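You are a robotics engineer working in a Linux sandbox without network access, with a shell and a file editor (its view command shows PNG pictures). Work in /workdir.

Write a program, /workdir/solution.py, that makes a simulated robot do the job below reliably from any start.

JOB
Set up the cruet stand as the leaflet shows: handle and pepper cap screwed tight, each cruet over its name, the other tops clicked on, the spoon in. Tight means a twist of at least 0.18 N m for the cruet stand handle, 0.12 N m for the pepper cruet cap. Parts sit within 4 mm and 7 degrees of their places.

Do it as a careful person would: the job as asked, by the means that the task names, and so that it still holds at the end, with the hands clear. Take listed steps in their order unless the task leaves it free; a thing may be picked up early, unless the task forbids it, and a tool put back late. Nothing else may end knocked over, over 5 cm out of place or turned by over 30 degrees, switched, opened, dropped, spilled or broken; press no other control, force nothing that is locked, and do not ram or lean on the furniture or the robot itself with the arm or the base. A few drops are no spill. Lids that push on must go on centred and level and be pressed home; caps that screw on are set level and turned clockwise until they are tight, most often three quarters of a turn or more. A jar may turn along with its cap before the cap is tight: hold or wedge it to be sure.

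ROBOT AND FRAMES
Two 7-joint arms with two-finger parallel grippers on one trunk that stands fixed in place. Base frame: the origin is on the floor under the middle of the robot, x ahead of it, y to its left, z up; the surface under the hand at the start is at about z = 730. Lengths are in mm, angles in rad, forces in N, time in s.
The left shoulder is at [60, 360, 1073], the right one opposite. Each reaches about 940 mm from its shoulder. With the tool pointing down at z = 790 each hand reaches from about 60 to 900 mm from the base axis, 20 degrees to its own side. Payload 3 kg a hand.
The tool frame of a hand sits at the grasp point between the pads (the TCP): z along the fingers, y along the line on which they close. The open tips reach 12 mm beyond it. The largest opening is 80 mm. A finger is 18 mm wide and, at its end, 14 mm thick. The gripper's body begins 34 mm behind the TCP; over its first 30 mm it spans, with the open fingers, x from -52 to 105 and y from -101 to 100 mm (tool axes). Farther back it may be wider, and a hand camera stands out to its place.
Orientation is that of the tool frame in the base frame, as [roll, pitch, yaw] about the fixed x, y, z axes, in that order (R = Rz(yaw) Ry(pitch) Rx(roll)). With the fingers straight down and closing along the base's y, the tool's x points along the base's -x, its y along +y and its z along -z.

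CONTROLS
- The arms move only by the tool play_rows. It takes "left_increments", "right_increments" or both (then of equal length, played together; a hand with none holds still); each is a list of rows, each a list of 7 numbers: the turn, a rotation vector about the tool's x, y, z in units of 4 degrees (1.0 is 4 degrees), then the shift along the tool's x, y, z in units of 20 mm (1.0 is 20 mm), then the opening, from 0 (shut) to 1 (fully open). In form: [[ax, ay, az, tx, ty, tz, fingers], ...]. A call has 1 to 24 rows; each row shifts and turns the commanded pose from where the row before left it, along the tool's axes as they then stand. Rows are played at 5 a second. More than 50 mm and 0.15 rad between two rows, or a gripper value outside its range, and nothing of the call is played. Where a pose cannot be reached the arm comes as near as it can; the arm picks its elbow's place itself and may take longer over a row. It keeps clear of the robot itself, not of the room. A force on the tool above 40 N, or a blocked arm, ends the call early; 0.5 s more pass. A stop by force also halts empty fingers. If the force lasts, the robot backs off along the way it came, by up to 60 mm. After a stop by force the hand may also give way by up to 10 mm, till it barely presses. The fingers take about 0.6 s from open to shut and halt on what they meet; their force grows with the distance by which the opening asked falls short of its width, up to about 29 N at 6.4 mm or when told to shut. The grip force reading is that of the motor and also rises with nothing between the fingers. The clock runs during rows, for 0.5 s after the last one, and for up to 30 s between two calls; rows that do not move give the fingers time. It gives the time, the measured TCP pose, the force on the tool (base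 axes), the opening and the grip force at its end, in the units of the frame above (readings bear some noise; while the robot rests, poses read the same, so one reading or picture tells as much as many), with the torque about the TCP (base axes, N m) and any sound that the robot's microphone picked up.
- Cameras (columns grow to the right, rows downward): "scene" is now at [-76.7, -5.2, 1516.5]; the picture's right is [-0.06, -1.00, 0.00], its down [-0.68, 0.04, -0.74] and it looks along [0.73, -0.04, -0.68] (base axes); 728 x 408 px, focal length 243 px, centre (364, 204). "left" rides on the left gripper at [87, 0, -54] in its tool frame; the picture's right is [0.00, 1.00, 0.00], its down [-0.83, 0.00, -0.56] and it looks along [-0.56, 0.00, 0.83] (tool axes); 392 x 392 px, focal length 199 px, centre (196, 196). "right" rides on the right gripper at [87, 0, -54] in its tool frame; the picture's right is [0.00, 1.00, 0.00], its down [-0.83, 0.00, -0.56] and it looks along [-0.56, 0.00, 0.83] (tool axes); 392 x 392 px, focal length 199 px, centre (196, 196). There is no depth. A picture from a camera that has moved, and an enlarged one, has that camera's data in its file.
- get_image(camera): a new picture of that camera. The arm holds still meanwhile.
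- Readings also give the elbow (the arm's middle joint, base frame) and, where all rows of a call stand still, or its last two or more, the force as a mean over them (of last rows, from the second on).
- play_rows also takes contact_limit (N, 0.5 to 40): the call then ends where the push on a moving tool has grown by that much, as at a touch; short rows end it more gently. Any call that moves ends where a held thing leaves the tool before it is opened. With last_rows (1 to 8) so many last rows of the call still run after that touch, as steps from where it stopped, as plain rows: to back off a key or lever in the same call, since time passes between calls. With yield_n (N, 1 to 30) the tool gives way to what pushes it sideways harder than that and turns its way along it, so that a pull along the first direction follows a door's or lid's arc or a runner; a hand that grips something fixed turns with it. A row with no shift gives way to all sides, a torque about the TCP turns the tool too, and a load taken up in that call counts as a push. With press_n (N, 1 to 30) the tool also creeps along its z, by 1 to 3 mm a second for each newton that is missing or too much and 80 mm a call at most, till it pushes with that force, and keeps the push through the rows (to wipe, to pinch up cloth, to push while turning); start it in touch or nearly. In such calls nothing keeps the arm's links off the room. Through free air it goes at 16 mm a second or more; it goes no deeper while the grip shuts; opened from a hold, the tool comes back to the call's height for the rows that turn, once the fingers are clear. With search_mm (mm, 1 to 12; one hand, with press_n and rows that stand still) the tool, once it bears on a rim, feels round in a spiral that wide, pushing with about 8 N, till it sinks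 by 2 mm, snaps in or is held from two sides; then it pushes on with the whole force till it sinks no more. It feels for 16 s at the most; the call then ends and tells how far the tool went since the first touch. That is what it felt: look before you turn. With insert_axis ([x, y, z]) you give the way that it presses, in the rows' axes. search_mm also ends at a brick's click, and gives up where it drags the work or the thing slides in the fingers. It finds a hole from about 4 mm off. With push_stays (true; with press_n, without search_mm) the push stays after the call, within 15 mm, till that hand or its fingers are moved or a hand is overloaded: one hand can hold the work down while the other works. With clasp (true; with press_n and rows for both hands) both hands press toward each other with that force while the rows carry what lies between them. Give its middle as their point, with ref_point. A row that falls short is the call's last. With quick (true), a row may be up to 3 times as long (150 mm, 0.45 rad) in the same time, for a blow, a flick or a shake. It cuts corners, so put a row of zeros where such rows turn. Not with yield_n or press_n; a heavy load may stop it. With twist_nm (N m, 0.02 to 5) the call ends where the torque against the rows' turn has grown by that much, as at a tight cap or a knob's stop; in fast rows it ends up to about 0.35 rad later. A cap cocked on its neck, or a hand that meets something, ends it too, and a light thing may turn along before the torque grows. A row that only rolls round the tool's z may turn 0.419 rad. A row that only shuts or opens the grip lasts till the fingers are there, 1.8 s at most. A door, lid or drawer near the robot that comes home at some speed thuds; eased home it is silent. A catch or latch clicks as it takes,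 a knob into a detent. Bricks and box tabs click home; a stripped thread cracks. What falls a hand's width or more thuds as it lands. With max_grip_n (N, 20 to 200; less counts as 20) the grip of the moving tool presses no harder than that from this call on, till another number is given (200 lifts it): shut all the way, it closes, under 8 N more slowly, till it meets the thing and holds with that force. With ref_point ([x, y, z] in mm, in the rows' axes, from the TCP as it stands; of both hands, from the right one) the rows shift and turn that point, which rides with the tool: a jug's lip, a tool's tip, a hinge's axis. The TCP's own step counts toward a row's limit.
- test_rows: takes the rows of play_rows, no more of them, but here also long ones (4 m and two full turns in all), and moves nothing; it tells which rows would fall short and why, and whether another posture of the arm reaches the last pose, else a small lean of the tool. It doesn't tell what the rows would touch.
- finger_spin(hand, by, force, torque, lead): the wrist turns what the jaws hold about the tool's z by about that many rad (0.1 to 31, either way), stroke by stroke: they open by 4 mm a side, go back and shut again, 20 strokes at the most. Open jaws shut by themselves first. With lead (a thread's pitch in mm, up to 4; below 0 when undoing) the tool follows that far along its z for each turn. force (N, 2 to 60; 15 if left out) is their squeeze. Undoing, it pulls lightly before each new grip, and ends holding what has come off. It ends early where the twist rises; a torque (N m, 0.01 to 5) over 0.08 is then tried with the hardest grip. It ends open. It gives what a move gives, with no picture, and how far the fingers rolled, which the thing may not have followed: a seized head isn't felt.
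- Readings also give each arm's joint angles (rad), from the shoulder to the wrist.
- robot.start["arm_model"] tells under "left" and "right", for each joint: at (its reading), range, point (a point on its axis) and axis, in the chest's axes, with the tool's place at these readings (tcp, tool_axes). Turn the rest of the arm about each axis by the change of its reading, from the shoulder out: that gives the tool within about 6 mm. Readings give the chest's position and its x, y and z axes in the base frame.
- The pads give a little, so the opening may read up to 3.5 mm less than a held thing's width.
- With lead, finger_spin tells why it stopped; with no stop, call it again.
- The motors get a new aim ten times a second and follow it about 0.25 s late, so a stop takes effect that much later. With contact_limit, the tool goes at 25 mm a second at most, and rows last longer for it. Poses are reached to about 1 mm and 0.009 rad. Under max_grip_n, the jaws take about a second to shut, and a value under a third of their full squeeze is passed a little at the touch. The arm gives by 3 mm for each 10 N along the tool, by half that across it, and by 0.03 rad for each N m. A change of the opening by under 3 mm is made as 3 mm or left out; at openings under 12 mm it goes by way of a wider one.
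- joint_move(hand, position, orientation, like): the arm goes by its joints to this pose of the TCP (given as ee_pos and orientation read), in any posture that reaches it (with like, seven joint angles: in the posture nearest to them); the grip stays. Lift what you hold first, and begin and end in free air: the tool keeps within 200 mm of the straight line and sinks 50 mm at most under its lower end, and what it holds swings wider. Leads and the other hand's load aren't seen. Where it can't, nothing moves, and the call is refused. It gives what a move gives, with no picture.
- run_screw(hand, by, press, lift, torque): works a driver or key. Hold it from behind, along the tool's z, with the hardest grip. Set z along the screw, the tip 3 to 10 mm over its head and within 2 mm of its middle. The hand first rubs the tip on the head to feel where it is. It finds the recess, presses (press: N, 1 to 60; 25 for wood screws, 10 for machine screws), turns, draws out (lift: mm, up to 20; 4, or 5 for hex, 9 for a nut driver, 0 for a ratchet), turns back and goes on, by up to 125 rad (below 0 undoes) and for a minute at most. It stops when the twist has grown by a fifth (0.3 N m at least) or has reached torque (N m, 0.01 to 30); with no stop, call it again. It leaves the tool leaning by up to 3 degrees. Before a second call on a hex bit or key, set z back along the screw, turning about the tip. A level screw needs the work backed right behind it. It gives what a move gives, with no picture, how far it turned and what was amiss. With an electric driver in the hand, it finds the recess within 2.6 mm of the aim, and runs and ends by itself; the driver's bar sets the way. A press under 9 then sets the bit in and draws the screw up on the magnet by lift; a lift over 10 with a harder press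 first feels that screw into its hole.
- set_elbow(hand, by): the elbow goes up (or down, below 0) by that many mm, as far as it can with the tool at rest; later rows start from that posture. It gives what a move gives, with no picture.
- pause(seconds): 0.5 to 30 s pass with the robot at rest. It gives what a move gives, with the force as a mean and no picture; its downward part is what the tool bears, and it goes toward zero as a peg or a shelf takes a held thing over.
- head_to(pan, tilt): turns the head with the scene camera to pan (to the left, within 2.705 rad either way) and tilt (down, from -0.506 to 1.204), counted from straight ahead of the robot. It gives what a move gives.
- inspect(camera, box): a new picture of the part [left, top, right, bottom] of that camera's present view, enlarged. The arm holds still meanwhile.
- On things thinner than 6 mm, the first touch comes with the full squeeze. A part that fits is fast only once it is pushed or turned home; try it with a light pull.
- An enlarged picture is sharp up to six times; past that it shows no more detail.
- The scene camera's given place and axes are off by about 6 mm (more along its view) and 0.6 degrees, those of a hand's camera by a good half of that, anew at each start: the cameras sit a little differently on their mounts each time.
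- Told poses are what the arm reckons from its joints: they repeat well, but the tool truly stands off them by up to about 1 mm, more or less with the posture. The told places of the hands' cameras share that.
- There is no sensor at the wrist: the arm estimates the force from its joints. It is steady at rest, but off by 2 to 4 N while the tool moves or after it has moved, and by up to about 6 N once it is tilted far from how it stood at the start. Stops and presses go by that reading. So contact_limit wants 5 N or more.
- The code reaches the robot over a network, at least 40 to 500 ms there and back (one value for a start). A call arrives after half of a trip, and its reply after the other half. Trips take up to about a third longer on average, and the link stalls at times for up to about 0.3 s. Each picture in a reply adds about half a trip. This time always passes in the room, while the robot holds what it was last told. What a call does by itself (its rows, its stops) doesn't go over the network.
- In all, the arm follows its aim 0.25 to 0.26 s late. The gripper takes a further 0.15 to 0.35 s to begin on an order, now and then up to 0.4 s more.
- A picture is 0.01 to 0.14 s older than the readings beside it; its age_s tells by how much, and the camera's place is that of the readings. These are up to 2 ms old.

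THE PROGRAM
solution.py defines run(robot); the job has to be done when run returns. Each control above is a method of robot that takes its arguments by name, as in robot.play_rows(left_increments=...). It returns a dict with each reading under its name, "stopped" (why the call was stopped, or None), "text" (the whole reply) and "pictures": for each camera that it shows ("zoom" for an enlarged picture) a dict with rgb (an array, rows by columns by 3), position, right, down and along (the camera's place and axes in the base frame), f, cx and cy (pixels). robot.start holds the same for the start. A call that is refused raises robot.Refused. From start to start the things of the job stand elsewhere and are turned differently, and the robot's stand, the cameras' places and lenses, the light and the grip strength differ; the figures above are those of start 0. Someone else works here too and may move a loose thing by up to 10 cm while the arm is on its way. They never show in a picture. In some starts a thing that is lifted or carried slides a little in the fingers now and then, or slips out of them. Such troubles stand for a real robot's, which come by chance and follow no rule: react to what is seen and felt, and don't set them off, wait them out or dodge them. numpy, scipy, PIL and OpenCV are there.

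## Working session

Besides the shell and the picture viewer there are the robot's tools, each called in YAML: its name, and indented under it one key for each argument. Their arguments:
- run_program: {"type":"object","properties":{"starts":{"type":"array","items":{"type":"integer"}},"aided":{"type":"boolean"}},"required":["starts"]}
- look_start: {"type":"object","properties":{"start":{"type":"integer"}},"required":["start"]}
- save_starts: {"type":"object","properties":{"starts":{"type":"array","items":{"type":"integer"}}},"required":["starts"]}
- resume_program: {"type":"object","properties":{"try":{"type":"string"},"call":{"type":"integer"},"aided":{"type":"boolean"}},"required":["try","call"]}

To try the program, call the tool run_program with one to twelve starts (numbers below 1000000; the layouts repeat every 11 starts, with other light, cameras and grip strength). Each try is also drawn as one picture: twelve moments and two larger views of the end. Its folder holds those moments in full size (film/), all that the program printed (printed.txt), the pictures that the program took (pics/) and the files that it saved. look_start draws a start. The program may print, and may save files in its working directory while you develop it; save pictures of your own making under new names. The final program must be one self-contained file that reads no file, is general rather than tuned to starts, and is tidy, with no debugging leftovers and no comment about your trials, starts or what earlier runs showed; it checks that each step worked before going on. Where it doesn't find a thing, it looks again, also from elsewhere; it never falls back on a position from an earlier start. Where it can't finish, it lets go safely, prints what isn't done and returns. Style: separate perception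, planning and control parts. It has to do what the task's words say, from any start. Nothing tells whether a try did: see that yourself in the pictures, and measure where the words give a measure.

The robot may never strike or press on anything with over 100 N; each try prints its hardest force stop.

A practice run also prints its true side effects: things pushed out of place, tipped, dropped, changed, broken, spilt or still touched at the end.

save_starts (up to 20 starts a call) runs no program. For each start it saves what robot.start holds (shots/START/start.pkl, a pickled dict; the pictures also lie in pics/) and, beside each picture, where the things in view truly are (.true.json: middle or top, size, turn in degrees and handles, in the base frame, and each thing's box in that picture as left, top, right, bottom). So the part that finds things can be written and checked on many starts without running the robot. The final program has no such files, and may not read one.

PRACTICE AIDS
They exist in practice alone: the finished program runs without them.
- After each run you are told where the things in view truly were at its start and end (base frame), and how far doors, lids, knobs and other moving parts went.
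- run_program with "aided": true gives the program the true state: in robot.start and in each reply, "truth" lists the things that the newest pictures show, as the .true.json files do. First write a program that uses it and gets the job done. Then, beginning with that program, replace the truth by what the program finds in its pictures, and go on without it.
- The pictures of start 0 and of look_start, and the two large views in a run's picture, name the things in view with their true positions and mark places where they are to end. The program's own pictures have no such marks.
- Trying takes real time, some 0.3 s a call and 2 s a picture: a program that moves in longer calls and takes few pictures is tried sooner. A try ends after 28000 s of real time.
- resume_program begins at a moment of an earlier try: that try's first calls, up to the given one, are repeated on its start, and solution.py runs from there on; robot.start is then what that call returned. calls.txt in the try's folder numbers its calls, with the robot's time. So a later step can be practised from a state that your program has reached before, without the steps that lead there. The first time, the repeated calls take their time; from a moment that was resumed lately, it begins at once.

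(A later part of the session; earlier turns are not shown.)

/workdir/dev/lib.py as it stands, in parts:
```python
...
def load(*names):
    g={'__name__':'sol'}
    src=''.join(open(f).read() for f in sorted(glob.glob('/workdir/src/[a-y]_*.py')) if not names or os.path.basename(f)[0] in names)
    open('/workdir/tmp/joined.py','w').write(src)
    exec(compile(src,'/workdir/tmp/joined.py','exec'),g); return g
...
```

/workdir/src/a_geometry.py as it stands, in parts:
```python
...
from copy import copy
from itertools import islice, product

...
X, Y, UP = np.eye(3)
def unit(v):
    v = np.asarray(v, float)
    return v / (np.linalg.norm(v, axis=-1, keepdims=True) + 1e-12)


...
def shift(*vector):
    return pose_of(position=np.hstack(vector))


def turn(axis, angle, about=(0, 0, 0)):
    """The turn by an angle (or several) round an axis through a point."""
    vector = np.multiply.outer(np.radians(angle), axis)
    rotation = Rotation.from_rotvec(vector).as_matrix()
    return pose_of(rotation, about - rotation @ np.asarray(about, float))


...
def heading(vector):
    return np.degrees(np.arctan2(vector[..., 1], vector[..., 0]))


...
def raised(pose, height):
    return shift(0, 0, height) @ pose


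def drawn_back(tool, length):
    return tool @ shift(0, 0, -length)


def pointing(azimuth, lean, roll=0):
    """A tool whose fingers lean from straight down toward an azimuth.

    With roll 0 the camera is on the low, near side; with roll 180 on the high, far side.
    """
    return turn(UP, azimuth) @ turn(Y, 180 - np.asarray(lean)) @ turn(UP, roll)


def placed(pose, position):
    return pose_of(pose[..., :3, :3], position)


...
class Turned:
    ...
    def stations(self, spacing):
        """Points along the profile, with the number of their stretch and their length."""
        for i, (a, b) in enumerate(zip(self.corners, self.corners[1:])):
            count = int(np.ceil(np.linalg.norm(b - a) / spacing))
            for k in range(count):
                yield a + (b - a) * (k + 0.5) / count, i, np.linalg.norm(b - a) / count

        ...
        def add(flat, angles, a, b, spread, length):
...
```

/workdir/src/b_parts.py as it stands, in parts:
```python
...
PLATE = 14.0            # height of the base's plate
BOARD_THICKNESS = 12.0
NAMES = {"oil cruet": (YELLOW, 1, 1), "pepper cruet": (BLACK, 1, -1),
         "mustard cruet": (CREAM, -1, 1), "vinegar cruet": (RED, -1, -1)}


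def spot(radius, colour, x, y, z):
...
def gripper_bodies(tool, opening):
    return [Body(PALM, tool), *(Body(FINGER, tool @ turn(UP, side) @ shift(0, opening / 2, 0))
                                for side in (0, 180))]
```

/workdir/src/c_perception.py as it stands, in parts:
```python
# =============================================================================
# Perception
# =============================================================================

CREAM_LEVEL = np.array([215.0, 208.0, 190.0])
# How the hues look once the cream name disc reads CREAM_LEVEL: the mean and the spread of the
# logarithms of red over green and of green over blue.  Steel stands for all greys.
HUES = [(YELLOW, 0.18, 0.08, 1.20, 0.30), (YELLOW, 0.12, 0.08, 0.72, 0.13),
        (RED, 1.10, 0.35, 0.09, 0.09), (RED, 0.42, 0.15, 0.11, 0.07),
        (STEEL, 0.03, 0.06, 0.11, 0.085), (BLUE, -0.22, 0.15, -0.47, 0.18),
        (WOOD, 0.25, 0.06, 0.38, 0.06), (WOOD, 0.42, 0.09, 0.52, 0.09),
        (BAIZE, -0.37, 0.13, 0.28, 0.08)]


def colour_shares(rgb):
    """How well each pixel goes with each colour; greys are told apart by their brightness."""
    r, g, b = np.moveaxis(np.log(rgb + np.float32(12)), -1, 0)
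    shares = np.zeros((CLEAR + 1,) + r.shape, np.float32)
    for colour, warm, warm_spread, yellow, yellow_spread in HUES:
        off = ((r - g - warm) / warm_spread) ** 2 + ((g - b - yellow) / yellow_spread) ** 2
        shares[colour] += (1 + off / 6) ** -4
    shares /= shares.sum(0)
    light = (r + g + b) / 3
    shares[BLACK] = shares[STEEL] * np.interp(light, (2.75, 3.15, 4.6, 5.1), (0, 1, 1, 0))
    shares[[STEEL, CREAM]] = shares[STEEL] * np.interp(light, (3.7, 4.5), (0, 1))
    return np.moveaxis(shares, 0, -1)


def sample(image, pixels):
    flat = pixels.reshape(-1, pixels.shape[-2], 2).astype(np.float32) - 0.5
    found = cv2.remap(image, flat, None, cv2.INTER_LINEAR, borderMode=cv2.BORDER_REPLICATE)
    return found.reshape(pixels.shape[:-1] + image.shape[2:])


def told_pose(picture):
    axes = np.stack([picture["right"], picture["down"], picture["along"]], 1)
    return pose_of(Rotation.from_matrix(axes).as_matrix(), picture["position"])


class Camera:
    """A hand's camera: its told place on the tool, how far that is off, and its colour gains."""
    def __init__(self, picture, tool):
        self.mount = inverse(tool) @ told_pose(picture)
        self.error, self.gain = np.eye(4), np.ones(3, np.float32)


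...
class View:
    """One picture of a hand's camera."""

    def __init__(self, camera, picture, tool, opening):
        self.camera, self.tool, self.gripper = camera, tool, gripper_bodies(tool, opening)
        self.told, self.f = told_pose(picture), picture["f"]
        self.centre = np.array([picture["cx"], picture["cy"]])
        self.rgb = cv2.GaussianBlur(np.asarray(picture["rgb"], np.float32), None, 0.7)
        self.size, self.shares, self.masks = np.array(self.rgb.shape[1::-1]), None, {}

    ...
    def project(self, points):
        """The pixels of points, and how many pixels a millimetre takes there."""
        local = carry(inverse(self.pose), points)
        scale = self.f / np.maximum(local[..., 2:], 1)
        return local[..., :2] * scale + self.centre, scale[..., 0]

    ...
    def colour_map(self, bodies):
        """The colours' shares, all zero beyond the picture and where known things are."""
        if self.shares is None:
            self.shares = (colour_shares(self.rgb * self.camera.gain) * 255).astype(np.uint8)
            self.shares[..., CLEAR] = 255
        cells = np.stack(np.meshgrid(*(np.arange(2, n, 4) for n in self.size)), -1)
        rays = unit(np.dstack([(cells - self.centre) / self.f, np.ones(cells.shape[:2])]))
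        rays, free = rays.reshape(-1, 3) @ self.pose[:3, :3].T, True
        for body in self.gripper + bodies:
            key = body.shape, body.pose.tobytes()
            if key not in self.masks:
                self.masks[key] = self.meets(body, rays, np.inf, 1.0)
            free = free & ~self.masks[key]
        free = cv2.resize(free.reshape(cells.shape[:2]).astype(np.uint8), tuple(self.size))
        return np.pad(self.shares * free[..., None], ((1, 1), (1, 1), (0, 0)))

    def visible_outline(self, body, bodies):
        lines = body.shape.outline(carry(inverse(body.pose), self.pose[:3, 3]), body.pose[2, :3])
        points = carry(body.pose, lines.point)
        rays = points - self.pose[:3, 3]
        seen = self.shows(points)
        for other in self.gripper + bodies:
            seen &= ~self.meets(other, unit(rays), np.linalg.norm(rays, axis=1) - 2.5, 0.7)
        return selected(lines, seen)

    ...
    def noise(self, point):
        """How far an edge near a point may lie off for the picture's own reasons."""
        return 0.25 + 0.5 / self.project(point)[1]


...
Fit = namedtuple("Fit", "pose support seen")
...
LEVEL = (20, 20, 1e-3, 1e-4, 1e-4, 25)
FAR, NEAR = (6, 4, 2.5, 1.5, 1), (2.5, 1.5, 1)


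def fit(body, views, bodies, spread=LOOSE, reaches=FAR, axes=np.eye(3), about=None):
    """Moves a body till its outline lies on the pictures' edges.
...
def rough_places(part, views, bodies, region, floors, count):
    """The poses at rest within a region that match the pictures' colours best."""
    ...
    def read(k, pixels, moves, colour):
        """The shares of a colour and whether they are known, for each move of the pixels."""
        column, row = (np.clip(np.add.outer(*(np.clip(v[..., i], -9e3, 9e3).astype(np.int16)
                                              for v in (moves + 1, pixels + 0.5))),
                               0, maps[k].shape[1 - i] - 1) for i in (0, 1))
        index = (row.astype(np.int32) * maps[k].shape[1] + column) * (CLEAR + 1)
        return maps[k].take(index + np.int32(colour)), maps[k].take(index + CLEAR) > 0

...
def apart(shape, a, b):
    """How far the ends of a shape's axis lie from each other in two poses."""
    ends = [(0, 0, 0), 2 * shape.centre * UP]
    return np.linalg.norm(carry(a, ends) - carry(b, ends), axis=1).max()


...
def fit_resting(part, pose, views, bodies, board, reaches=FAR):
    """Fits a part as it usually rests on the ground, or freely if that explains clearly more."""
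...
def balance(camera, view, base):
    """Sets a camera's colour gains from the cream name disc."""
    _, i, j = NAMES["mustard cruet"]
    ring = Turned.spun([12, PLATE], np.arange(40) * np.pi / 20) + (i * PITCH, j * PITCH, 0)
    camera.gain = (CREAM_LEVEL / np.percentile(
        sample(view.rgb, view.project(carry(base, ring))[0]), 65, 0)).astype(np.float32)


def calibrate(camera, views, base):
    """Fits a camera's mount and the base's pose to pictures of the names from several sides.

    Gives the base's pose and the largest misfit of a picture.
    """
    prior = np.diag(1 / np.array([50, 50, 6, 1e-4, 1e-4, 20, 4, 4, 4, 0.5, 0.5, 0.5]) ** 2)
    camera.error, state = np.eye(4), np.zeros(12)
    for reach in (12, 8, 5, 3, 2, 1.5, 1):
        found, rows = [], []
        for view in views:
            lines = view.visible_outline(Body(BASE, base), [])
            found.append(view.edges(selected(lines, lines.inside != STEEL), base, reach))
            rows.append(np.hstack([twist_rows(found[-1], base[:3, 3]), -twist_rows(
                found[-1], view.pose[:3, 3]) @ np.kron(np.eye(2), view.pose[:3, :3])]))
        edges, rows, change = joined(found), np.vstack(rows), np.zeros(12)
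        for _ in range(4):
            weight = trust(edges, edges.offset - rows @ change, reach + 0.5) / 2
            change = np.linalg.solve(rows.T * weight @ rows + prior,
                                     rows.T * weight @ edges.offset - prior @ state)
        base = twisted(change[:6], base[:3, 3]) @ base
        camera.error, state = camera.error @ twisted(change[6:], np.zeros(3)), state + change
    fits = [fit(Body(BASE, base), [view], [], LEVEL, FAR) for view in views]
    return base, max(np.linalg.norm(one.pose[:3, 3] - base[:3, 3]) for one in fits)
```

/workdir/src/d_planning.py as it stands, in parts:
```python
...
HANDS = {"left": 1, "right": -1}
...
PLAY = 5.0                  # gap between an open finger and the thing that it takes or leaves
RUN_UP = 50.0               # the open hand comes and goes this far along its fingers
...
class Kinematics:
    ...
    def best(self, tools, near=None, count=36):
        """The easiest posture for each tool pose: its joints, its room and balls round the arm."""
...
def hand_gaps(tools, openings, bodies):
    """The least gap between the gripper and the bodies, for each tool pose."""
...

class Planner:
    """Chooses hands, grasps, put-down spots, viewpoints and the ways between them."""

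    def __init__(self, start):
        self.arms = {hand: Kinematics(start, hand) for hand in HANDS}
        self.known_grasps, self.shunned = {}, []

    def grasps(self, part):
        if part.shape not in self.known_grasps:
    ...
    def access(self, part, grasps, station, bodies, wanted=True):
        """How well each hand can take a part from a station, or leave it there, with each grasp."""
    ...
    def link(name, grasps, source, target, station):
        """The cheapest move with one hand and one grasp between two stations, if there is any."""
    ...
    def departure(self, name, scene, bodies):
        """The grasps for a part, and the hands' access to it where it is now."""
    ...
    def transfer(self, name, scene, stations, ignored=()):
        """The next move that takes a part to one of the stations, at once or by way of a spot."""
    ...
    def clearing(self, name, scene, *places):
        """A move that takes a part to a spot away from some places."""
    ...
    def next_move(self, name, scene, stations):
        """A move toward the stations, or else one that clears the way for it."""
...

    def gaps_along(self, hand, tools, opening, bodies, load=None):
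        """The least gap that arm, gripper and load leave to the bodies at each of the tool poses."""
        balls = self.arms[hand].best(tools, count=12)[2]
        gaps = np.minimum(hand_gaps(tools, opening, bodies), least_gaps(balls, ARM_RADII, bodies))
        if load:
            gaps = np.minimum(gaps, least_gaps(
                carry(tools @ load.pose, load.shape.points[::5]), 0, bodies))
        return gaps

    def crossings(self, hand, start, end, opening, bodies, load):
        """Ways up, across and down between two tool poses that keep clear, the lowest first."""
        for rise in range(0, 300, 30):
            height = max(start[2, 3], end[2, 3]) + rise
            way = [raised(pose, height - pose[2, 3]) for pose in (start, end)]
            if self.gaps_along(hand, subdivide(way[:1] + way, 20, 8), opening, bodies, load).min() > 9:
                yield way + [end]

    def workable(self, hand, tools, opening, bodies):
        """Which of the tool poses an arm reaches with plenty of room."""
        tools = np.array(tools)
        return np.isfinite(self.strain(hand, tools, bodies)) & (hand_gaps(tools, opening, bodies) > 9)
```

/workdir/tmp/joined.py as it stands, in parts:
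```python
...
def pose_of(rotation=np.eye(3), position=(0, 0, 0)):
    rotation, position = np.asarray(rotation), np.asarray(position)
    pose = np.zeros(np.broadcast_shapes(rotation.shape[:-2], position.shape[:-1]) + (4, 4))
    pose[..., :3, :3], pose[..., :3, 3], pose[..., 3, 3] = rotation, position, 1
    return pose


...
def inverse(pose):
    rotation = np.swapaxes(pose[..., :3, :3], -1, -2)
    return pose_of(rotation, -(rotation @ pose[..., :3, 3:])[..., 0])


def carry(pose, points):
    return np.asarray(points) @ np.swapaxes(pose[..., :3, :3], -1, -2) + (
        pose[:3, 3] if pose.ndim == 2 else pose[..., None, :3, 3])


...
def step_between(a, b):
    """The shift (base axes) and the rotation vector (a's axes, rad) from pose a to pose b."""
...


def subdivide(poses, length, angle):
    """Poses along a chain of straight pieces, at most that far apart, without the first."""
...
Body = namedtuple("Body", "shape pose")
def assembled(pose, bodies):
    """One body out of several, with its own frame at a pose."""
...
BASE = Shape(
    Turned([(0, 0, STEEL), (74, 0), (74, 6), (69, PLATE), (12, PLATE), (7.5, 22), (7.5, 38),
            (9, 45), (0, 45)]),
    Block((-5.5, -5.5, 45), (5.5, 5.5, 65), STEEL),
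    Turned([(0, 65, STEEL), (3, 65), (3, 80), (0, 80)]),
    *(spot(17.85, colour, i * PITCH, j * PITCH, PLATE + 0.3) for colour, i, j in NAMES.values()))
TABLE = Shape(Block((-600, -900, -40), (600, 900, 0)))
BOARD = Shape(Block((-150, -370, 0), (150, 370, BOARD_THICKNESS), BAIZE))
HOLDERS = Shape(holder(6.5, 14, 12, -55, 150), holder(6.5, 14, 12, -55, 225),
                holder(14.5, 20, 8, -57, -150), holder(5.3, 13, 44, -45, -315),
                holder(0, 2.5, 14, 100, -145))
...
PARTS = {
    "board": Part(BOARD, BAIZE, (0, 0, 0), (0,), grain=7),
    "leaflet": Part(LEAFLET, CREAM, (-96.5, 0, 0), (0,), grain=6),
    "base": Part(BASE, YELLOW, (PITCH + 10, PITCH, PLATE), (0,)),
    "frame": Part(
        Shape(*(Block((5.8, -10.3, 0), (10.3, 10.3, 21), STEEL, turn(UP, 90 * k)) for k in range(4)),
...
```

```bash
cd /workdir && python - <<'EOF'
p='src/c_perception.py'; s=open(p).read()
s=s.replace('''        return 0.25 + 0.5 / self.project(point)[1]''','''        return 0.15 + (0.5 + 0.0012 * self.f) / self.project(point)[1]''')
s=s.replace('''    Gives the base's pose and the largest misfit of a picture.
''','''    Gives the base's pose, and whether all the pictures agree with it.
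''')
s=s.replace('''    return base, max(np.linalg.norm(one.pose[:3, 3] - base[:3, 3]) for one in fits)
''','''    return base, all(apart(BASE, one.pose, base) < 3 and one.support > 0.3 for one in fits)


def find_large(name, views, bodies, region, floor):
    """The best fit of the base, the board or the leaflet, which all stand level."""
    part = PARTS[name]
    return max((fit(Body(part.shape, pose), views, bodies, LEVEL, (20, 10) * (part.grain > 1) + FAR)
                for pose in rough_places(part, views, bodies, region, [floor], 3)),
               key=merit, default=NOTHING)


def square(centre, reach):
    return centre[:2] - reach, centre[:2] + reach


Held = namedtuple("Held", "name hand grip width")       # grip: the part's pose in the tool frame


class Scene:
    """What is known of where the things are."""

    def __init__(self):
        self.parts, self.poses, self.held = dict(PARTS), {}, None
        self.on_stand, self.supports = ["base"], {}

    def body(self, name):
        return Body(self.parts[name].shape, self.poses[name])

    def centre(self, name):
        return carry(self.poses[name], self.parts[name].shape.centre)

    def loose(self):
        return [name for name in self.poses if self.parts[name].host and name not in self.on_stand]

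    def things(self, *without):
        """Everything that stands on the board or the table."""
        holders = [Body(HOLDERS, self.poses["board"])] if "board" in self.poses else []
        return holders + [self.body(name) for name in self.poses if name not in (*without, "board")]

    def obstacles(self, *without):
        board = self.poses["board"]
        return self.things(*without) + [Body(BOARD, board), Body(TABLE, board)]

    def seat(self, name):
        part = self.parts[name]
        return self.poses[part.host] @ part.seat

    def mount(self, name, pose):
        self.poses[name] = pose
        self.on_stand.append(name)

    def move_stand(self, pose):
        change = pose @ inverse(self.poses["base"])
        self.poses.update({name: change @ self.poses[name] for name in self.on_stand})

    def track_stand(self, views, *gone):
        """Fits the stand near its last place, and tells whether it is there."""
        stand = assembled(self.poses["base"], map(self.body, self.on_stand))
        found = fit(stand, views, self.things(*self.on_stand, *gone), LEVEL)
        if found.support > STAND_SUPPORT:
            self.move_stand(found.pose)
        return found.support > STAND_SUPPORT

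    def find_stand(self, views):
        """Searches round the stand's last place for it."""
        base = self.poses["base"]
        stand, bodies = assembled(base, map(self.body, self.on_stand)), self.things(*self.on_stand)
        part = PARTS["base"]._replace(shape=stand.shape, grain=2)
        starts = rough_places(part, views, bodies, square(base[:3, 3], 180), [base[2, 3]], 4)
        found = max((fit(Body(stand.shape, pose), views, bodies, LEVEL, (10,) + FAR)
                     for pose in [base, *starts]), key=merit)
        if found.support > STAND_SUPPORT:
            self.move_stand(found.pose)
        return found.support > STAND_SUPPORT

    def find(self, name, views, region, leaning=False):
        """Searches a region for a loose part, and tells whether it is there."""
        part, board, bodies = self.parts[name], self.poses["board"], self.things(name)
        searched = part._replace(tilts=part.tilts + (30, 60, 110) * leaning)
        starts = rough_places(searched, views, bodies, region, board[2, 3] + FLOORS, 5)
        if name in self.poses:
            starts.append(self.poses[name])
        found = max((fit_resting(part, pose, views, bodies, board) for pose in starts),
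                    key=merit, default=NOTHING)
        if found.support > LEAST_SUPPORT:
            self.poses[name], self.supports[name] = found.pose, found.support
        return found.support > LEAST_SUPPORT

    def still_there(self, name, views):
        """Whether a loose part shows as well as it did, unless the pictures hardly show its place."""
        found = fit(self.body(name), views, self.things(name), LEVEL, NEAR)
        return (found.seen < 5 * self.parts[name].shape.radius
                or found.support > 0.6 * self.supports.get(name, 0.4))

    def refit_held(self, views, spread=IN_HAND):
        """Fits the held part to the last picture, as far as it can slide between the pads."""
        name, tool = self.held.name, views[-1].tool
        found = fit(Body(self.parts[name].shape, tool @ self.held.grip), views[-1:], [], spread,
                    FAR, tool[:3, :3], tool[:3, 3])
        self.poses[name] = tool @ self.held.grip
        if found.support > LEAST_SUPPORT:
            self.poses[name] = found.pose
            self.held = self.held._replace(grip=inverse(tool) @ found.pose)
        return found
''')
s=s.replace('''FAR, NEAR = (6, 4, 2.5, 1.5, 1), (2.5, 1.5, 1)
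''','''IN_HAND = (2, 0.7, 2, 0.7, 3, 0.7)
FAR, NEAR = (6, 4, 2.5, 1.5, 1), (2.5, 1.5, 1)
NOTHING = Fit(None, 0, 0)
LEAST_SUPPORT, STAND_SUPPORT = 0.2, 0.3
FLOORS = np.array([0, 6, 12, 17])
''')
open(p,'w').write(s)

open('src/e_control.py','w').write('''
# =============================================================================
# Control
# =============================================================================

class Mishap(Exception):
    """A step did not go as planned."""


class Link:
    """The robot's calls, and its latest readings."""

    def __init__(self, robot):
        self.robot, self.readings = robot, dict(robot.start)

    def __call__(self, name, **arguments):
        try:
            reply = getattr(self.robot, name)(**arguments)
        except self.robot.Refused as refusal:
            raise Mishap(f"{name} was refused: {refusal}") from refusal
        self.readings.update(reply)
        return reply


class Arm:
    """One arm with its gripper and its camera.  Moves start from the measured pose."""

    def __init__(self, link, hand):
        self.link, self.hand, self.opening = link, hand, 80.0
        self.camera = Camera(link.readings["pictures"][hand], self.tool)

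    def reading(self, name):
        return np.array(self.link.readings[f"{self.hand}_{name}"])

    @property
    def tool(self):
        return pose_of(Rotation.from_euler("xyz", self.reading("orientation")).as_matrix(),
                       self.reading("ee_pos"))

    @property
    def width(self):
        return float(self.reading("gripper_width"))

    def rows(self, poses):
        rows = []
        for a, b in zip([self.tool, *poses], poses):
            move, spin = step_between(a, b)
            rows.append([*(np.degrees(spin) / 4).tolist(), *(move @ a[:3, :3] / 20).tolist(),
                         self.opening / 80])
        return rows

    def play(self, rows, **options):
        """Plays rows till one of the calls is stopped, and gives the last reply."""
        for i in range(0, len(rows), 24):
            reply = self.link("play_rows", **{f"{self.hand}_increments": rows[i:i + 24]}, **options)
            if reply["stopped"]:
                break
        return reply

    def stay(self, count, **options):
        return self.play(self.rows([self.tool] * count), **options)

    def can_follow(self, way):
        rows = self.rows(subdivide([self.tool, *way], 400, 90))
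        reply = self.link("test_rows", **{f"{self.hand}_increments": rows})
        return f"{self.hand} hand would fall short" not in reply

    def try_way(self, way, step=25, angle=7, **options):
        """Goes along a chain of poses by steps of that size, as far as it gets."""
        return self.play(self.rows(subdivide([self.tool, *way], step, angle)), **options)

    def follow(self, way, step=25, angle=7, **options):
        reply = self.try_way(way, step, angle, **options)
        move, spin = step_between(self.tool, way[-1])
        if np.linalg.norm(move) > 10 or np.linalg.norm(spin) > 0.1:
            raise Mishap(f"the {self.hand} hand fell short: {reply['stopped'] or 'out of reach'}")

    def swing(self, pose, joints):
        reply = self.link("joint_move", hand=self.hand, position=pose[:3, 3].tolist(), like=joints.tolist(),
                          orientation=Rotation.from_matrix(pose[:3, :3]).as_euler("xyz").tolist())
        if reply["stopped"]:
            raise Mishap(f"the {self.hand} arm was stopped: {reply['stopped']}")
        self.rest()

    def rest(self, seconds=0.5):
        self.link("pause", seconds=seconds)

    def open_to(self, opening):
        if opening != self.opening:
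            self.opening = float(min(opening, 80))
            self.stay(3)

    def shut_on(self, width):
        self.open_to(0)
        self.rest()
        self.check_width(width)

    def check_width(self, width):
        if not -4.5 < self.width - width < 2.5:
            raise Mishap(f"the {self.hand} grip is {self.width:.0f} mm wide instead of {width:.0f}")

    def downward(self):
        return (-self.tool[2, :3]).tolist()

    def press(self, force, count=8, **options):
        """Pushes straight down; the next move has to be a retreat."""
        return self.stay(count, press_n=force, insert_axis=self.downward(), **options)

    def twist(self, angle, step, **options):
        """Turns a downward tool clockwise round its own axis."""
        count = int(np.ceil(abs(angle) / step))
        return self.play([[0, 0, angle / count / 4, 0, 0, 0, self.opening / 80]] * count, **options)

    def torque(self):
        self.rest(1)
        return self.reading("moment")[2]

    def look(self, point, radius):
        """An enlarged picture of what lies within a radius of a point."""
        self.rest()
        local = carry(inverse(self.tool @ self.camera.mount @ self.camera.error), point)
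        scale, size = self.camera.f / max(local[2], 20), self.camera.size
        half = np.clip(1.1 * scale * radius, size / 12, size / 2)
        middle = np.clip(size / 2 + scale * local[:2], half, size - half)
        reply = self.link("inspect", camera=self.hand, box=np.r_[middle - half, middle + half].tolist())
        return View(self.camera, reply["pictures"]["zoom"], self.tool, self.width)

''')
p='src/c_perception.py'; s=open(p).read()
s=s.replace('''        self.mount = inverse(tool) @ told_pose(picture)
''','''        self.mount = inverse(tool) @ told_pose(picture)
        self.f, self.size = picture["f"], len(picture["rgb"])
''')
open(p,'w').write(s)
EOF
python - <<'EOF'
import pickle
d=pickle.load(open('/workdir/shots/3/start.pkl','rb')); print(d.keys()); print(d['text'][:1500])
EOF
grep -h -i 'test_rows' -r runs/*/log.txt | head -3
```

```text
dict_keys(['stopped', 'text', 'clock', 'left_ee_pos', 'left_orientation', 'left_ft_force', 'left_moment', 'left_gripper_width', 'left_finger_force', 'left_joint angles', 'left_elbow', 'right_ee_pos', 'right_orientation', 'right_ft_force', 'right_moment', 'right_gripper_width', 'right_finger_force', 'right_joint angles', 'right_elbow', 'chest position', 'chest axes', 'head pan, tilt', 'pictures', 'arm_model'])
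clock: 0.0
left_ee_pos: [556.4, 303.0, 998.0]
left_orientation: [3.141, 0.0, 3.142]
left_ft_force: [0.0, 0.0, 0.0]
left_moment: [0.0, 0.0, 0.0]
left_gripper_width: 79.9
left_finger_force: 0.1
left_joint angles: [0.08, -0.049, 0.033, 2.33, 0.002, 0.86, 0.113]
left_elbow: [126.1, 352.1, 1393.1]
right_ee_pos: [509.4, -123.0, 1091.1]
right_orientation: [-3.142, 0.002, -3.142]
right_ft_force: [0.0, 0.0, 0.0]
right_moment: [0.0, 0.0, 0.0]
right_gripper_width: 79.9
right_finger_force: 0.2
right_joint angles: [0.379, -0.133, 0.103, 2.169, 0.014, 1.103, 0.473]
right_elbow: [93.0, -337.9, 1397.1]
chest position: [-0.2, 0.0, 1073.2]
chest axes: [[1.0, 0.0, 0.0], [0.0, 1.0, 0.0], [0.0, 0.0, 1.0]]
head pan, tilt: [0.098, 0.754]
```

```bash
cd /workdir && python - <<'EOF'
p='src/c_perception.py'; s=open(p).read()
s=s.replace('''    def __init__(self, camera, picture, tool, opening):
        self.camera, self.tool, self.gripper = camera, tool, gripper_bodies(tool, opening)
''','''    def __init__(self, camera, picture, tool, opening, load=None):
        self.camera, self.tool, self.riders = camera, tool, gripper_bodies(tool, opening)
        if load:
            self.riders.append(Body(load.shape, tool @ load.pose))
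''')
s=s.replace("for body in self.gripper + bodies:","for body in self.riders + bodies:")
s=s.replace("for other in self.gripper + bodies:","for other in [rider for rider in self.riders if rider.shape is not body.shape] + bodies:")
s=s.replace('''        return holders + [self.body(name) for name in self.poses if name not in (*without, "board")]
''','''        without += ("board", self.held and self.held.name)
        return holders + [self.body(name) for name in self.poses if name not in without]
''').replace('''        """Everything that stands on the board or the table."""''','''        """Everything that rests on the board or the table."""''')
s=s.replace('''    def loose(self):''','''    def load(self, hand):
        """What a hand holds, in its tool frame."""
        held = self.held
        return Body(self.parts[held.name].shape, held.grip) if held and held.hand == hand else None

    def loose(self):''')
s=s.replace('''    def track_stand(self, views, *gone):''','''    def track_stand(self, views):''').replace("self.things(*self.on_stand, *gone)","self.things(*self.on_stand)")
open(p,'w').write(s)
p='src/e_control.py'; s=open(p).read()
s=s.replace("def look(self, point, radius):","def look(self, point, radius, load=None):").replace('self.tool, self.width)','self.tool, self.width, load)')
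open(p,'w').write(s)

p='src/d_planning.py'; s=open(p).read()
s=s.replace('''    def gaps_along(self''','''    def hemmed_in(self, scene):
        """The loose parts that will be hard to get at once the stand is built up to their turn."""
        future = copy(scene)
        future.poses = dict(scene.poses)
        for name in [name for name in ORDER if name in scene.loose()]:
            grasps, source = self.departure(name, future, future.obstacles(name))
            if min((grasps.cost + access.cost).min() for access in source.values()) > 5:
                yield name
            if scene.parts[name].host in future.poses:
                future.poses[name] = future.seat(name)

    def gaps_along(self''')
s=s.replace('''class Planner:''','''def carried_along(part, tool, old, new):
    """The tool pose for the same grasp once a part is known to be at a new pose."""
    spin, period = heading((inverse(new) @ old)[:3, 0]), part.spins[1] - part.spins[0]
    if period >= 90:
        spin = period * round(spin / period)
    return new @ turn(UP, spin) @ inverse(old) @ tool


def looking_at(camera, point, attitude, distance, aim=(0, -0.18)):
    """The tool pose that shows a point at a distance, at a place in the picture (focal lengths)."""
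    mount = attitude @ camera.mount
    return placed(attitude, point - distance * mount[:3, :3] @ unit([*aim, 1]) - mount[:3, 3])


def calibration_poses(camera, side, point):
    views = [(-20, 30, 180, 260), (-85, 40, 180, 270), (15, 55, 180, 270),
             (0, 35, 180, 340, (0.6, -0.3)), (0, 35, 180, 340, (-0.6, -0.3)), (-30, 5, 180, 260),
             (-70, 10, 0, 300), (0, 0, 0, 300)]
    return [looking_at(camera, point, pointing(side * azimuth, lean, roll), *rest)
            for azimuth, lean, roll, *rest in views]


def overview_poses(camera, point):
    """Pairs of tool poses that show a point from above, the closest first."""
    for lean, distance in ((32, 330), (42, 360), (50, 420), (20, 360)):
        for middle in (0, 0.25, -0.25):
            yield [looking_at(camera, point, pointing(0, lean, 180), distance, (middle + aside, -0.18))
                   for aside in (-0.25, 0.25)]


def staging(tool):
    """A pose high up and near the robot, where the arm may change its posture."""
    return placed(tool, (min(tool[0, 3], 650), tool[1, 3], max(tool[2, 3], TABLE_HEIGHT + 370)))


class Planner:''')
open(p,'w').write(s)
p='src/b_parts.py'; s=open(p).read()
s=s.replace('''BOARD_THICKNESS = 12.0
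''','''BOARD_THICKNESS = 12.0
TABLE_HEIGHT = 730.0    # roughly; the pictures tell it exactly
ORDER = ("frame", "handle", "oil cruet", "vinegar cruet", "pepper cap", "pepper cruet",
         "mustard cruet", "oil stopper", "vinegar stopper", "mustard lid", "spoon")
''')
open(p,'w').write(s)

open('src/f_handling.py','w').write('''
# =============================================================================
# Handling: looking for things, taking them and putting them in place
# =============================================================================

SEARCH_ORDER = ("frame", "mustard lid", "oil stopper", "vinegar stopper", "oil cruet",
                "vinegar cruet", "handle", "spoon", "mustard cruet", "pepper cap", "pepper cruet")


class Handler:
    """Joins perception, planning and control into checked actions; a failed check is a Mishap."""

    def __init__(self, robot):
        link = Link(robot)
        self.arms = {hand: Arm(link, hand) for hand in HANDS}
        self.planner, self.scene = Planner(robot.start), Scene()
        self.parked = set()

    # ---- getting about

    def arm(self, hand):
        """The arm of a hand, once the other one is out of its way."""
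        self.park(*(other for other in HANDS if other != hand))
        self.parked.discard(hand)
        return self.arms[hand]

    def park(self, *hands):
        for hand in [hand for hand in hands if hand not in self.parked]:
            self.swing(self.arms[hand], placed(pointing(0, 20, 180), (500, HANDS[hand] * 450, 1150)))
            self.parked.add(hand)

    def swing(self, arm, pose, then=None):
        """Rises and goes by the joints to a high pose, in a posture that suits the next one."""
        high, kinematics = staging(arm.tool), self.planner.arms[arm.hand]
        arm.try_way([raised(arm.tool, high[2, 3] - arm.tool[2, 3]), high])
        if arm.tool[2, 3] < high[2, 3] - 60:
            raise Mishap(f"the {arm.hand} arm could not rise")
        near = arm.reading("joint angles") if then is None else kinematics.best(then)[0][0]
        arm.swing(pose, kinematics.best(pose, near)[0][0])

    def travel(self, arm, goal, *then):
        """Takes a hand over everything to a pose, in a posture that can go on to further poses."""
        def way():
            ways = self.planner.crossings(arm.hand, arm.tool, goal, arm.width, self.scene.obstacles(),
                                          self.scene.load(arm.hand))
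            return next((way for way in islice(ways, 2) if arm.can_follow([*way, *then])), None)

        chosen = way()
        if not chosen:
            lowest = min((goal, *then), key=lambda pose: pose[2, 3])
            self.swing(arm, staging(goal), lowest)
            chosen = way()
            if not chosen:
                self.planner.shunned.append((arm.hand, lowest))
                raise Mishap(f"the {arm.hand} arm found no way")
        arm.follow(chosen)

    # ---- looking

    def look(self, arm, point, radius):
        return arm.look(point, radius, self.scene.load(arm.hand))

    def get_bearings(self, attempt):
        """Finds base, board and leaflet from high up, and calibrates both cameras on the base."""
        scene, views = self.scene, []
        for hand, side in HANDS.items():
            arm, place = self.arms[hand], (640 - 50 * attempt, side * (300 - 30 * attempt), 1150)
            self.swing(arm, placed(pointing(0, 20, 180), place))
            views.append(self.look(arm, np.array([place[0], 0, TABLE_HEIGHT]), 1000))
            arm.follow([placed(pointing(0, 55, 180), place)])
            views.append(self.look(arm, np.array([place[0], 0, TABLE_HEIGHT]), 1000))
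        self.parked.clear()
        scene.poses.clear()
        base = find_large("base", views[::2], [], ((450, -350), (1000, 350)),
                          TABLE_HEIGHT + BOARD_THICKNESS)
        if base.support < 0.4:
            raise Mishap("the base was not found")
        for view in views[::2]:
            balance(view.camera, view, fit(Body(BASE, base.pose), [view], [], LEVEL).pose)
        for name, centre, reach in (("board", 0 * X, 160), ("leaflet", 240 * X, 160)):
            found = find_large(name, views, [], square(base.pose[:3, 3] + centre, reach), TABLE_HEIGHT)
            if found.support < LEAST_SUPPORT:
                raise Mishap(f"the {name} was not found")
            scene.poses[name] = found.pose @ turn(UP, 180 * (found.pose[0, 0] < 0))
        scene.poses["base"] = base.pose
        floor = np.mean([self.calibrate(hand) for hand in HANDS])
        for name, level in (("base", 0), ("board", BOARD_THICKNESS), ("leaflet", BOARD_THICKNESS)):
            scene.poses[name][2, 3] = floor - level
            if level:
                scene.poses[name] = fit(scene.body(name), views, [], LEVEL, (10,) + FAR).pose

    def calibrate(self, hand):
        """Calibrates a hand's camera, and gives the height of the board's top."""
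        scene, arm = self.scene, self.arm(hand)
        for _ in range(3):
            middle, views = scene.poses["base"][:3, 3] + PLATE * UP, []
            poses = calibration_poses(arm.camera, HANDS[hand], middle)
            for pose in compress(poses, self.planner.workable(hand, poses, 80, scene.obstacles())):
                self.travel(arm, pose)
                views.append(self.look(arm, middle, 85))
            if len(views) > 4:
                base = fit(scene.body("base"), views[:1], [], LEVEL, (12,) + FAR).pose
                balance(arm.camera, views[0], base)
                base, agreed = calibrate(arm.camera, views, base)
                if agreed:
                    scene.poses["base"] = base
                    return base[2, 3]
            arm.camera.error, arm.camera.gain = np.eye(4), np.ones(3, np.float32)
            self.find_stand(hand)
        raise Mishap(f"the {hand} camera could not be calibrated")

    def survey(self, names, margin=0):
        """Pictures the whole board and its surroundings, and searches there for parts."""
        scene, views = self.scene, []
        middle = scene.poses["board"][:3, 3] + BOARD_THICKNESS * UP
        for hand, side in HANDS.items():
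            arm, attitude = self.arm(hand), pointing(0, 25, 180)
            for x, y in ((-20 - margin, 330), (-70 + margin / 2, 70)):
                eye = middle + (x, side * y, 470)
                self.travel(arm, placed(attitude, eye - (attitude @ arm.camera.mount)[:3, 3]))
                views += [self.look(arm, middle + (x, side * y, 0), 160 + margin)
                          for x, y in product((-110, 150), (110, 380))]
        if not scene.track_stand(views):
            scene.find_stand(views)
        region = middle[:2] - (230, 480) - margin, middle[:2] + (260, 480) + margin
        for name in names:
            scene.poses.pop(name, None)
        for name in names:
            scene.find(name, views, region)

    def overview(self, point, radius, hand=None):
        """Two pictures of a place from above."""
        scene = self.scene
        hands = sorted(HANDS, key=lambda one: 120 * (one in self.parked) - HANDS[one] * point[1])
        for hand in [scene.held.hand] if scene.held else [hand] if hand else hands:
            arm = self.arms[hand]
            for poses in overview_poses(arm.camera, point):
                if self.planner.workable(hand, poses, 80, scene.obstacles()).all():
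                    views = []
                    for pose in sorted(poses, key=lambda one: np.linalg.norm(one - arm.tool)):
                        self.travel(self.arm(hand), pose)
                        views.append(self.look(arm, point, radius))
                    return views
        raise Mishap("no hand can look there")

    def find_stand(self, hand=None):
        if not self.scene.find_stand(self.overview(self.scene.centre("base"), 200, hand)):
            raise Mishap("the stand was not found")

    def study(self, name):
        """Finds a loose part anew, and its neighbours if they have moved; gives the pictures."""
        scene = self.scene
        for margin in (0, 0, 40, 80):
            if name not in scene.poses:
                self.survey([name], margin)
            if name in scene.poses:
                centre = scene.centre(name)
                views = self.overview(centre, 150)
                if not scene.find(name, views, square(centre, 140), leaning=True):
                    del scene.poses[name]
                elif np.linalg.norm(scene.centre(name) - centre) < 40:
                    for other in scene.loose():
                        if other != name and not scene.still_there(other, views):
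                            scene.find(other, views, square(scene.centre(other), 130))
                    return views
        raise Mishap(f"the {name} was not found")

    # ---- taking and leaving

    def pick_up(self, move, views):
        scene, arm, name = self.scene, self.arm(move.hand), move.name
        part, planned, ready = scene.parts[name], scene.poses[name], drawn_back(move.source, RUN_UP)
        arm.open_to(move.width + 2 * PLAY)
        self.travel(arm, raised(ready, 85), ready, move.source, raised(move.source, 90))
        for pose in (raised(ready, 85), ready):
            arm.follow([pose])
            views = views + [self.look(arm, scene.centre(name), part.shape.radius + 20)]
            if not scene.refit(name, views):
                raise Mishap(f"the {name} is no longer where it was")
        tool = carried_along(part, move.source, planned, scene.poses[name])
        if hand_gaps(tool[None], arm.opening, scene.obstacles(name))[0] < 1:
            raise Mishap(f"the {name} lies otherwise than it seemed")
        arm.follow([drawn_back(tool, RUN_UP - 10), drawn_back(tool, 8)], 5, contact_limit=8)
        arm.follow([tool], 4, contact_limit=8)
        arm.shut_on(move.width)
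        scene.held = Held(name, move.hand, inverse(tool) @ scene.poses[name], move.width)
        arm.follow([raised(tool, 30)], 8)
        self.check_load(arm)

    def check_load(self, arm):
        """Makes sure that the part is still in the hand, and finds how it sits there."""
        held = self.scene.held
        arm.check_width(held.width)
        shape = self.scene.parts[held.name].shape
        view = self.look(arm, carry(arm.tool @ held.grip, shape.centre), shape.radius + 15)
        self.scene.refit_held(view)

    def let_go(self, arm):
        """Opens the fingers and draws the hand back along them."""
        held, tool = self.scene.held, arm.tool
        self.scene.poses[held.name], self.scene.held = tool @ held.grip, None
        arm.open_to(held.width + 2 * PLAY)
        arm.follow([drawn_back(tool, RUN_UP)], 10)

    def put_down(self, move):
        arm, tool = self.arms[move.hand], move.target
        self.travel(arm, raised(tool, 40), tool, drawn_back(tool, RUN_UP))
        self.check_load(arm)
        held = self.scene.held
        part = self.scene.parts[held.name]
        tool = carried_along(part, arm.tool, arm.tool @ held.grip, move.station.pose @ turn(
            UP, heading((inverse(move.station.pose) @ tool @ held.grip)[:3, 0])))
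        arm.follow([raised(tool, 12)], 10)
        arm.try_way([raised(tool, -4)], 1.5, contact_limit=6)
        self.let_go(arm)

    def aim(self, arm, views, tool):
        """Looks at the stand and the held part, and gives the tool's pose for the part's seat."""
        scene, name = self.scene, self.scene.held.name
        host = scene.parts[name].host
        arm.check_width(scene.held.width)
        on_stand = host in scene.on_stand
        views.append(self.look(arm, scene.seat(name)[:3, 3], 75 if on_stand else 50))
        scene.refit_held(views[-1])
        if not (scene.track_host(host, views) if on_stand else scene.refit(host, views)):
            raise Mishap(f"the {host} is no longer where it was")
        return carried_along(scene.parts[name], tool, tool @ scene.held.grip, scene.seat(name))

    def insert(self, move):
        """Lowers the held part onto its seat, and tells by how much it stopped short of it."""
        arm, tool, lift, views = self.arms[move.hand], move.target, move.station.lift, []
        entry, hover, above = (shift(offset) for offset in lift[1:4])
        self.travel(arm, above @ tool, hover @ tool, entry @ tool, tool, drawn_back(tool, RUN_UP))
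        for offset in (hover, entry):
            tool = self.aim(arm, views, tool)
            arm.follow([offset @ tool], 10)
        tool = self.aim(arm, views, tool)
        arm.follow([entry @ tool], 3)
        arm.try_way([raised(tool, -2)], 2, contact_limit=6)
        return arm.tool[2, 3] - tool[2, 3]

    def bring(self, name, stations):
        """Takes a part, by way of other spots if need be, and gives the move to one of the stations."""
        scene = self.scene
        for _ in range(8):
            views = [] if scene.held else self.study(name)
            wanted, carried = stations(), scene.held.name if scene.held else name
            move = (self.planner.next_move(name, scene, wanted) if carried == name
                    else self.planner.clearing(carried, scene, scene.centre("base")))
            if not move:
                raise Mishap(f"no way was found to handle the {carried}")
            if not scene.held:
                self.pick_up(move, views)
                move = self.planner.transfer(move.name, scene, [move.station]) or move
            if any(move.station is station for station in wanted):
                return move
            self.put_down(move)
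        raise Mishap(f"the {name} did not get there")

''')
p='src/a_geometry.py'; s=open(p).read()
s=s.replace("from itertools import islice, product","from itertools import compress, islice, product")
open(p,'w').write(s)

p='src/c_perception.py'; s=open(p).read()
s=s[:s.index("    def refit_held(")]+'''    def refit(self, name, views):
        """Refines a loose part's pose, and tells whether the last picture still shows it there."""
        part, bodies = self.parts[name], self.things(name)
        last = fit(self.body(name), views[-1:], bodies, LEVEL)
        if (last.support < max(LEAST_SUPPORT, 0.5 * self.supports.get(name, 0))
                or apart(part.shape, last.pose, self.poses[name]) > 6):
            return False
        self.poses[name] = fit_resting(part, last.pose, views, bodies, self.poses["board"]).pose
        return True

    def track_host(self, name, views):
        """Fits the stand and then a part of it, which has some play; tells whether it is there."""
        if not (self.track_stand(views[-1:]) and self.track_stand(views)):
            return False
        if name != "base":
            self.poses[name] = fit(self.body(name), views, self.things(name), SEATED, NEAR).pose
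        return True

    def refit_held(self, view):
        """Fits the held part to a picture, as far as it can slide between the pads."""
        name, tool = self.held.name, view.tool
        self.poses[name] = tool @ self.held.grip
        found = fit(self.body(name), [view], [], IN_HAND, FAR, tool[:3, :3], tool[:3, 3])
        if found.support > LEAST_SUPPORT:
            self.poses[name] = found.pose
            self.held = self.held._replace(grip=inverse(tool) @ found.pose)
        return found

'''
s=s.replace("IN_HAND = (2, 0.7, 2, 0.7, 3, 0.7)\n","IN_HAND, SEATED = (2, 0.7, 2, 0.7, 3, 0.7), (0.6, 0.6, 0.3, 0.5, 0.5, 0.5)\n")
open(p,'w').write(s)
EOF
```

```text
(no output)
```

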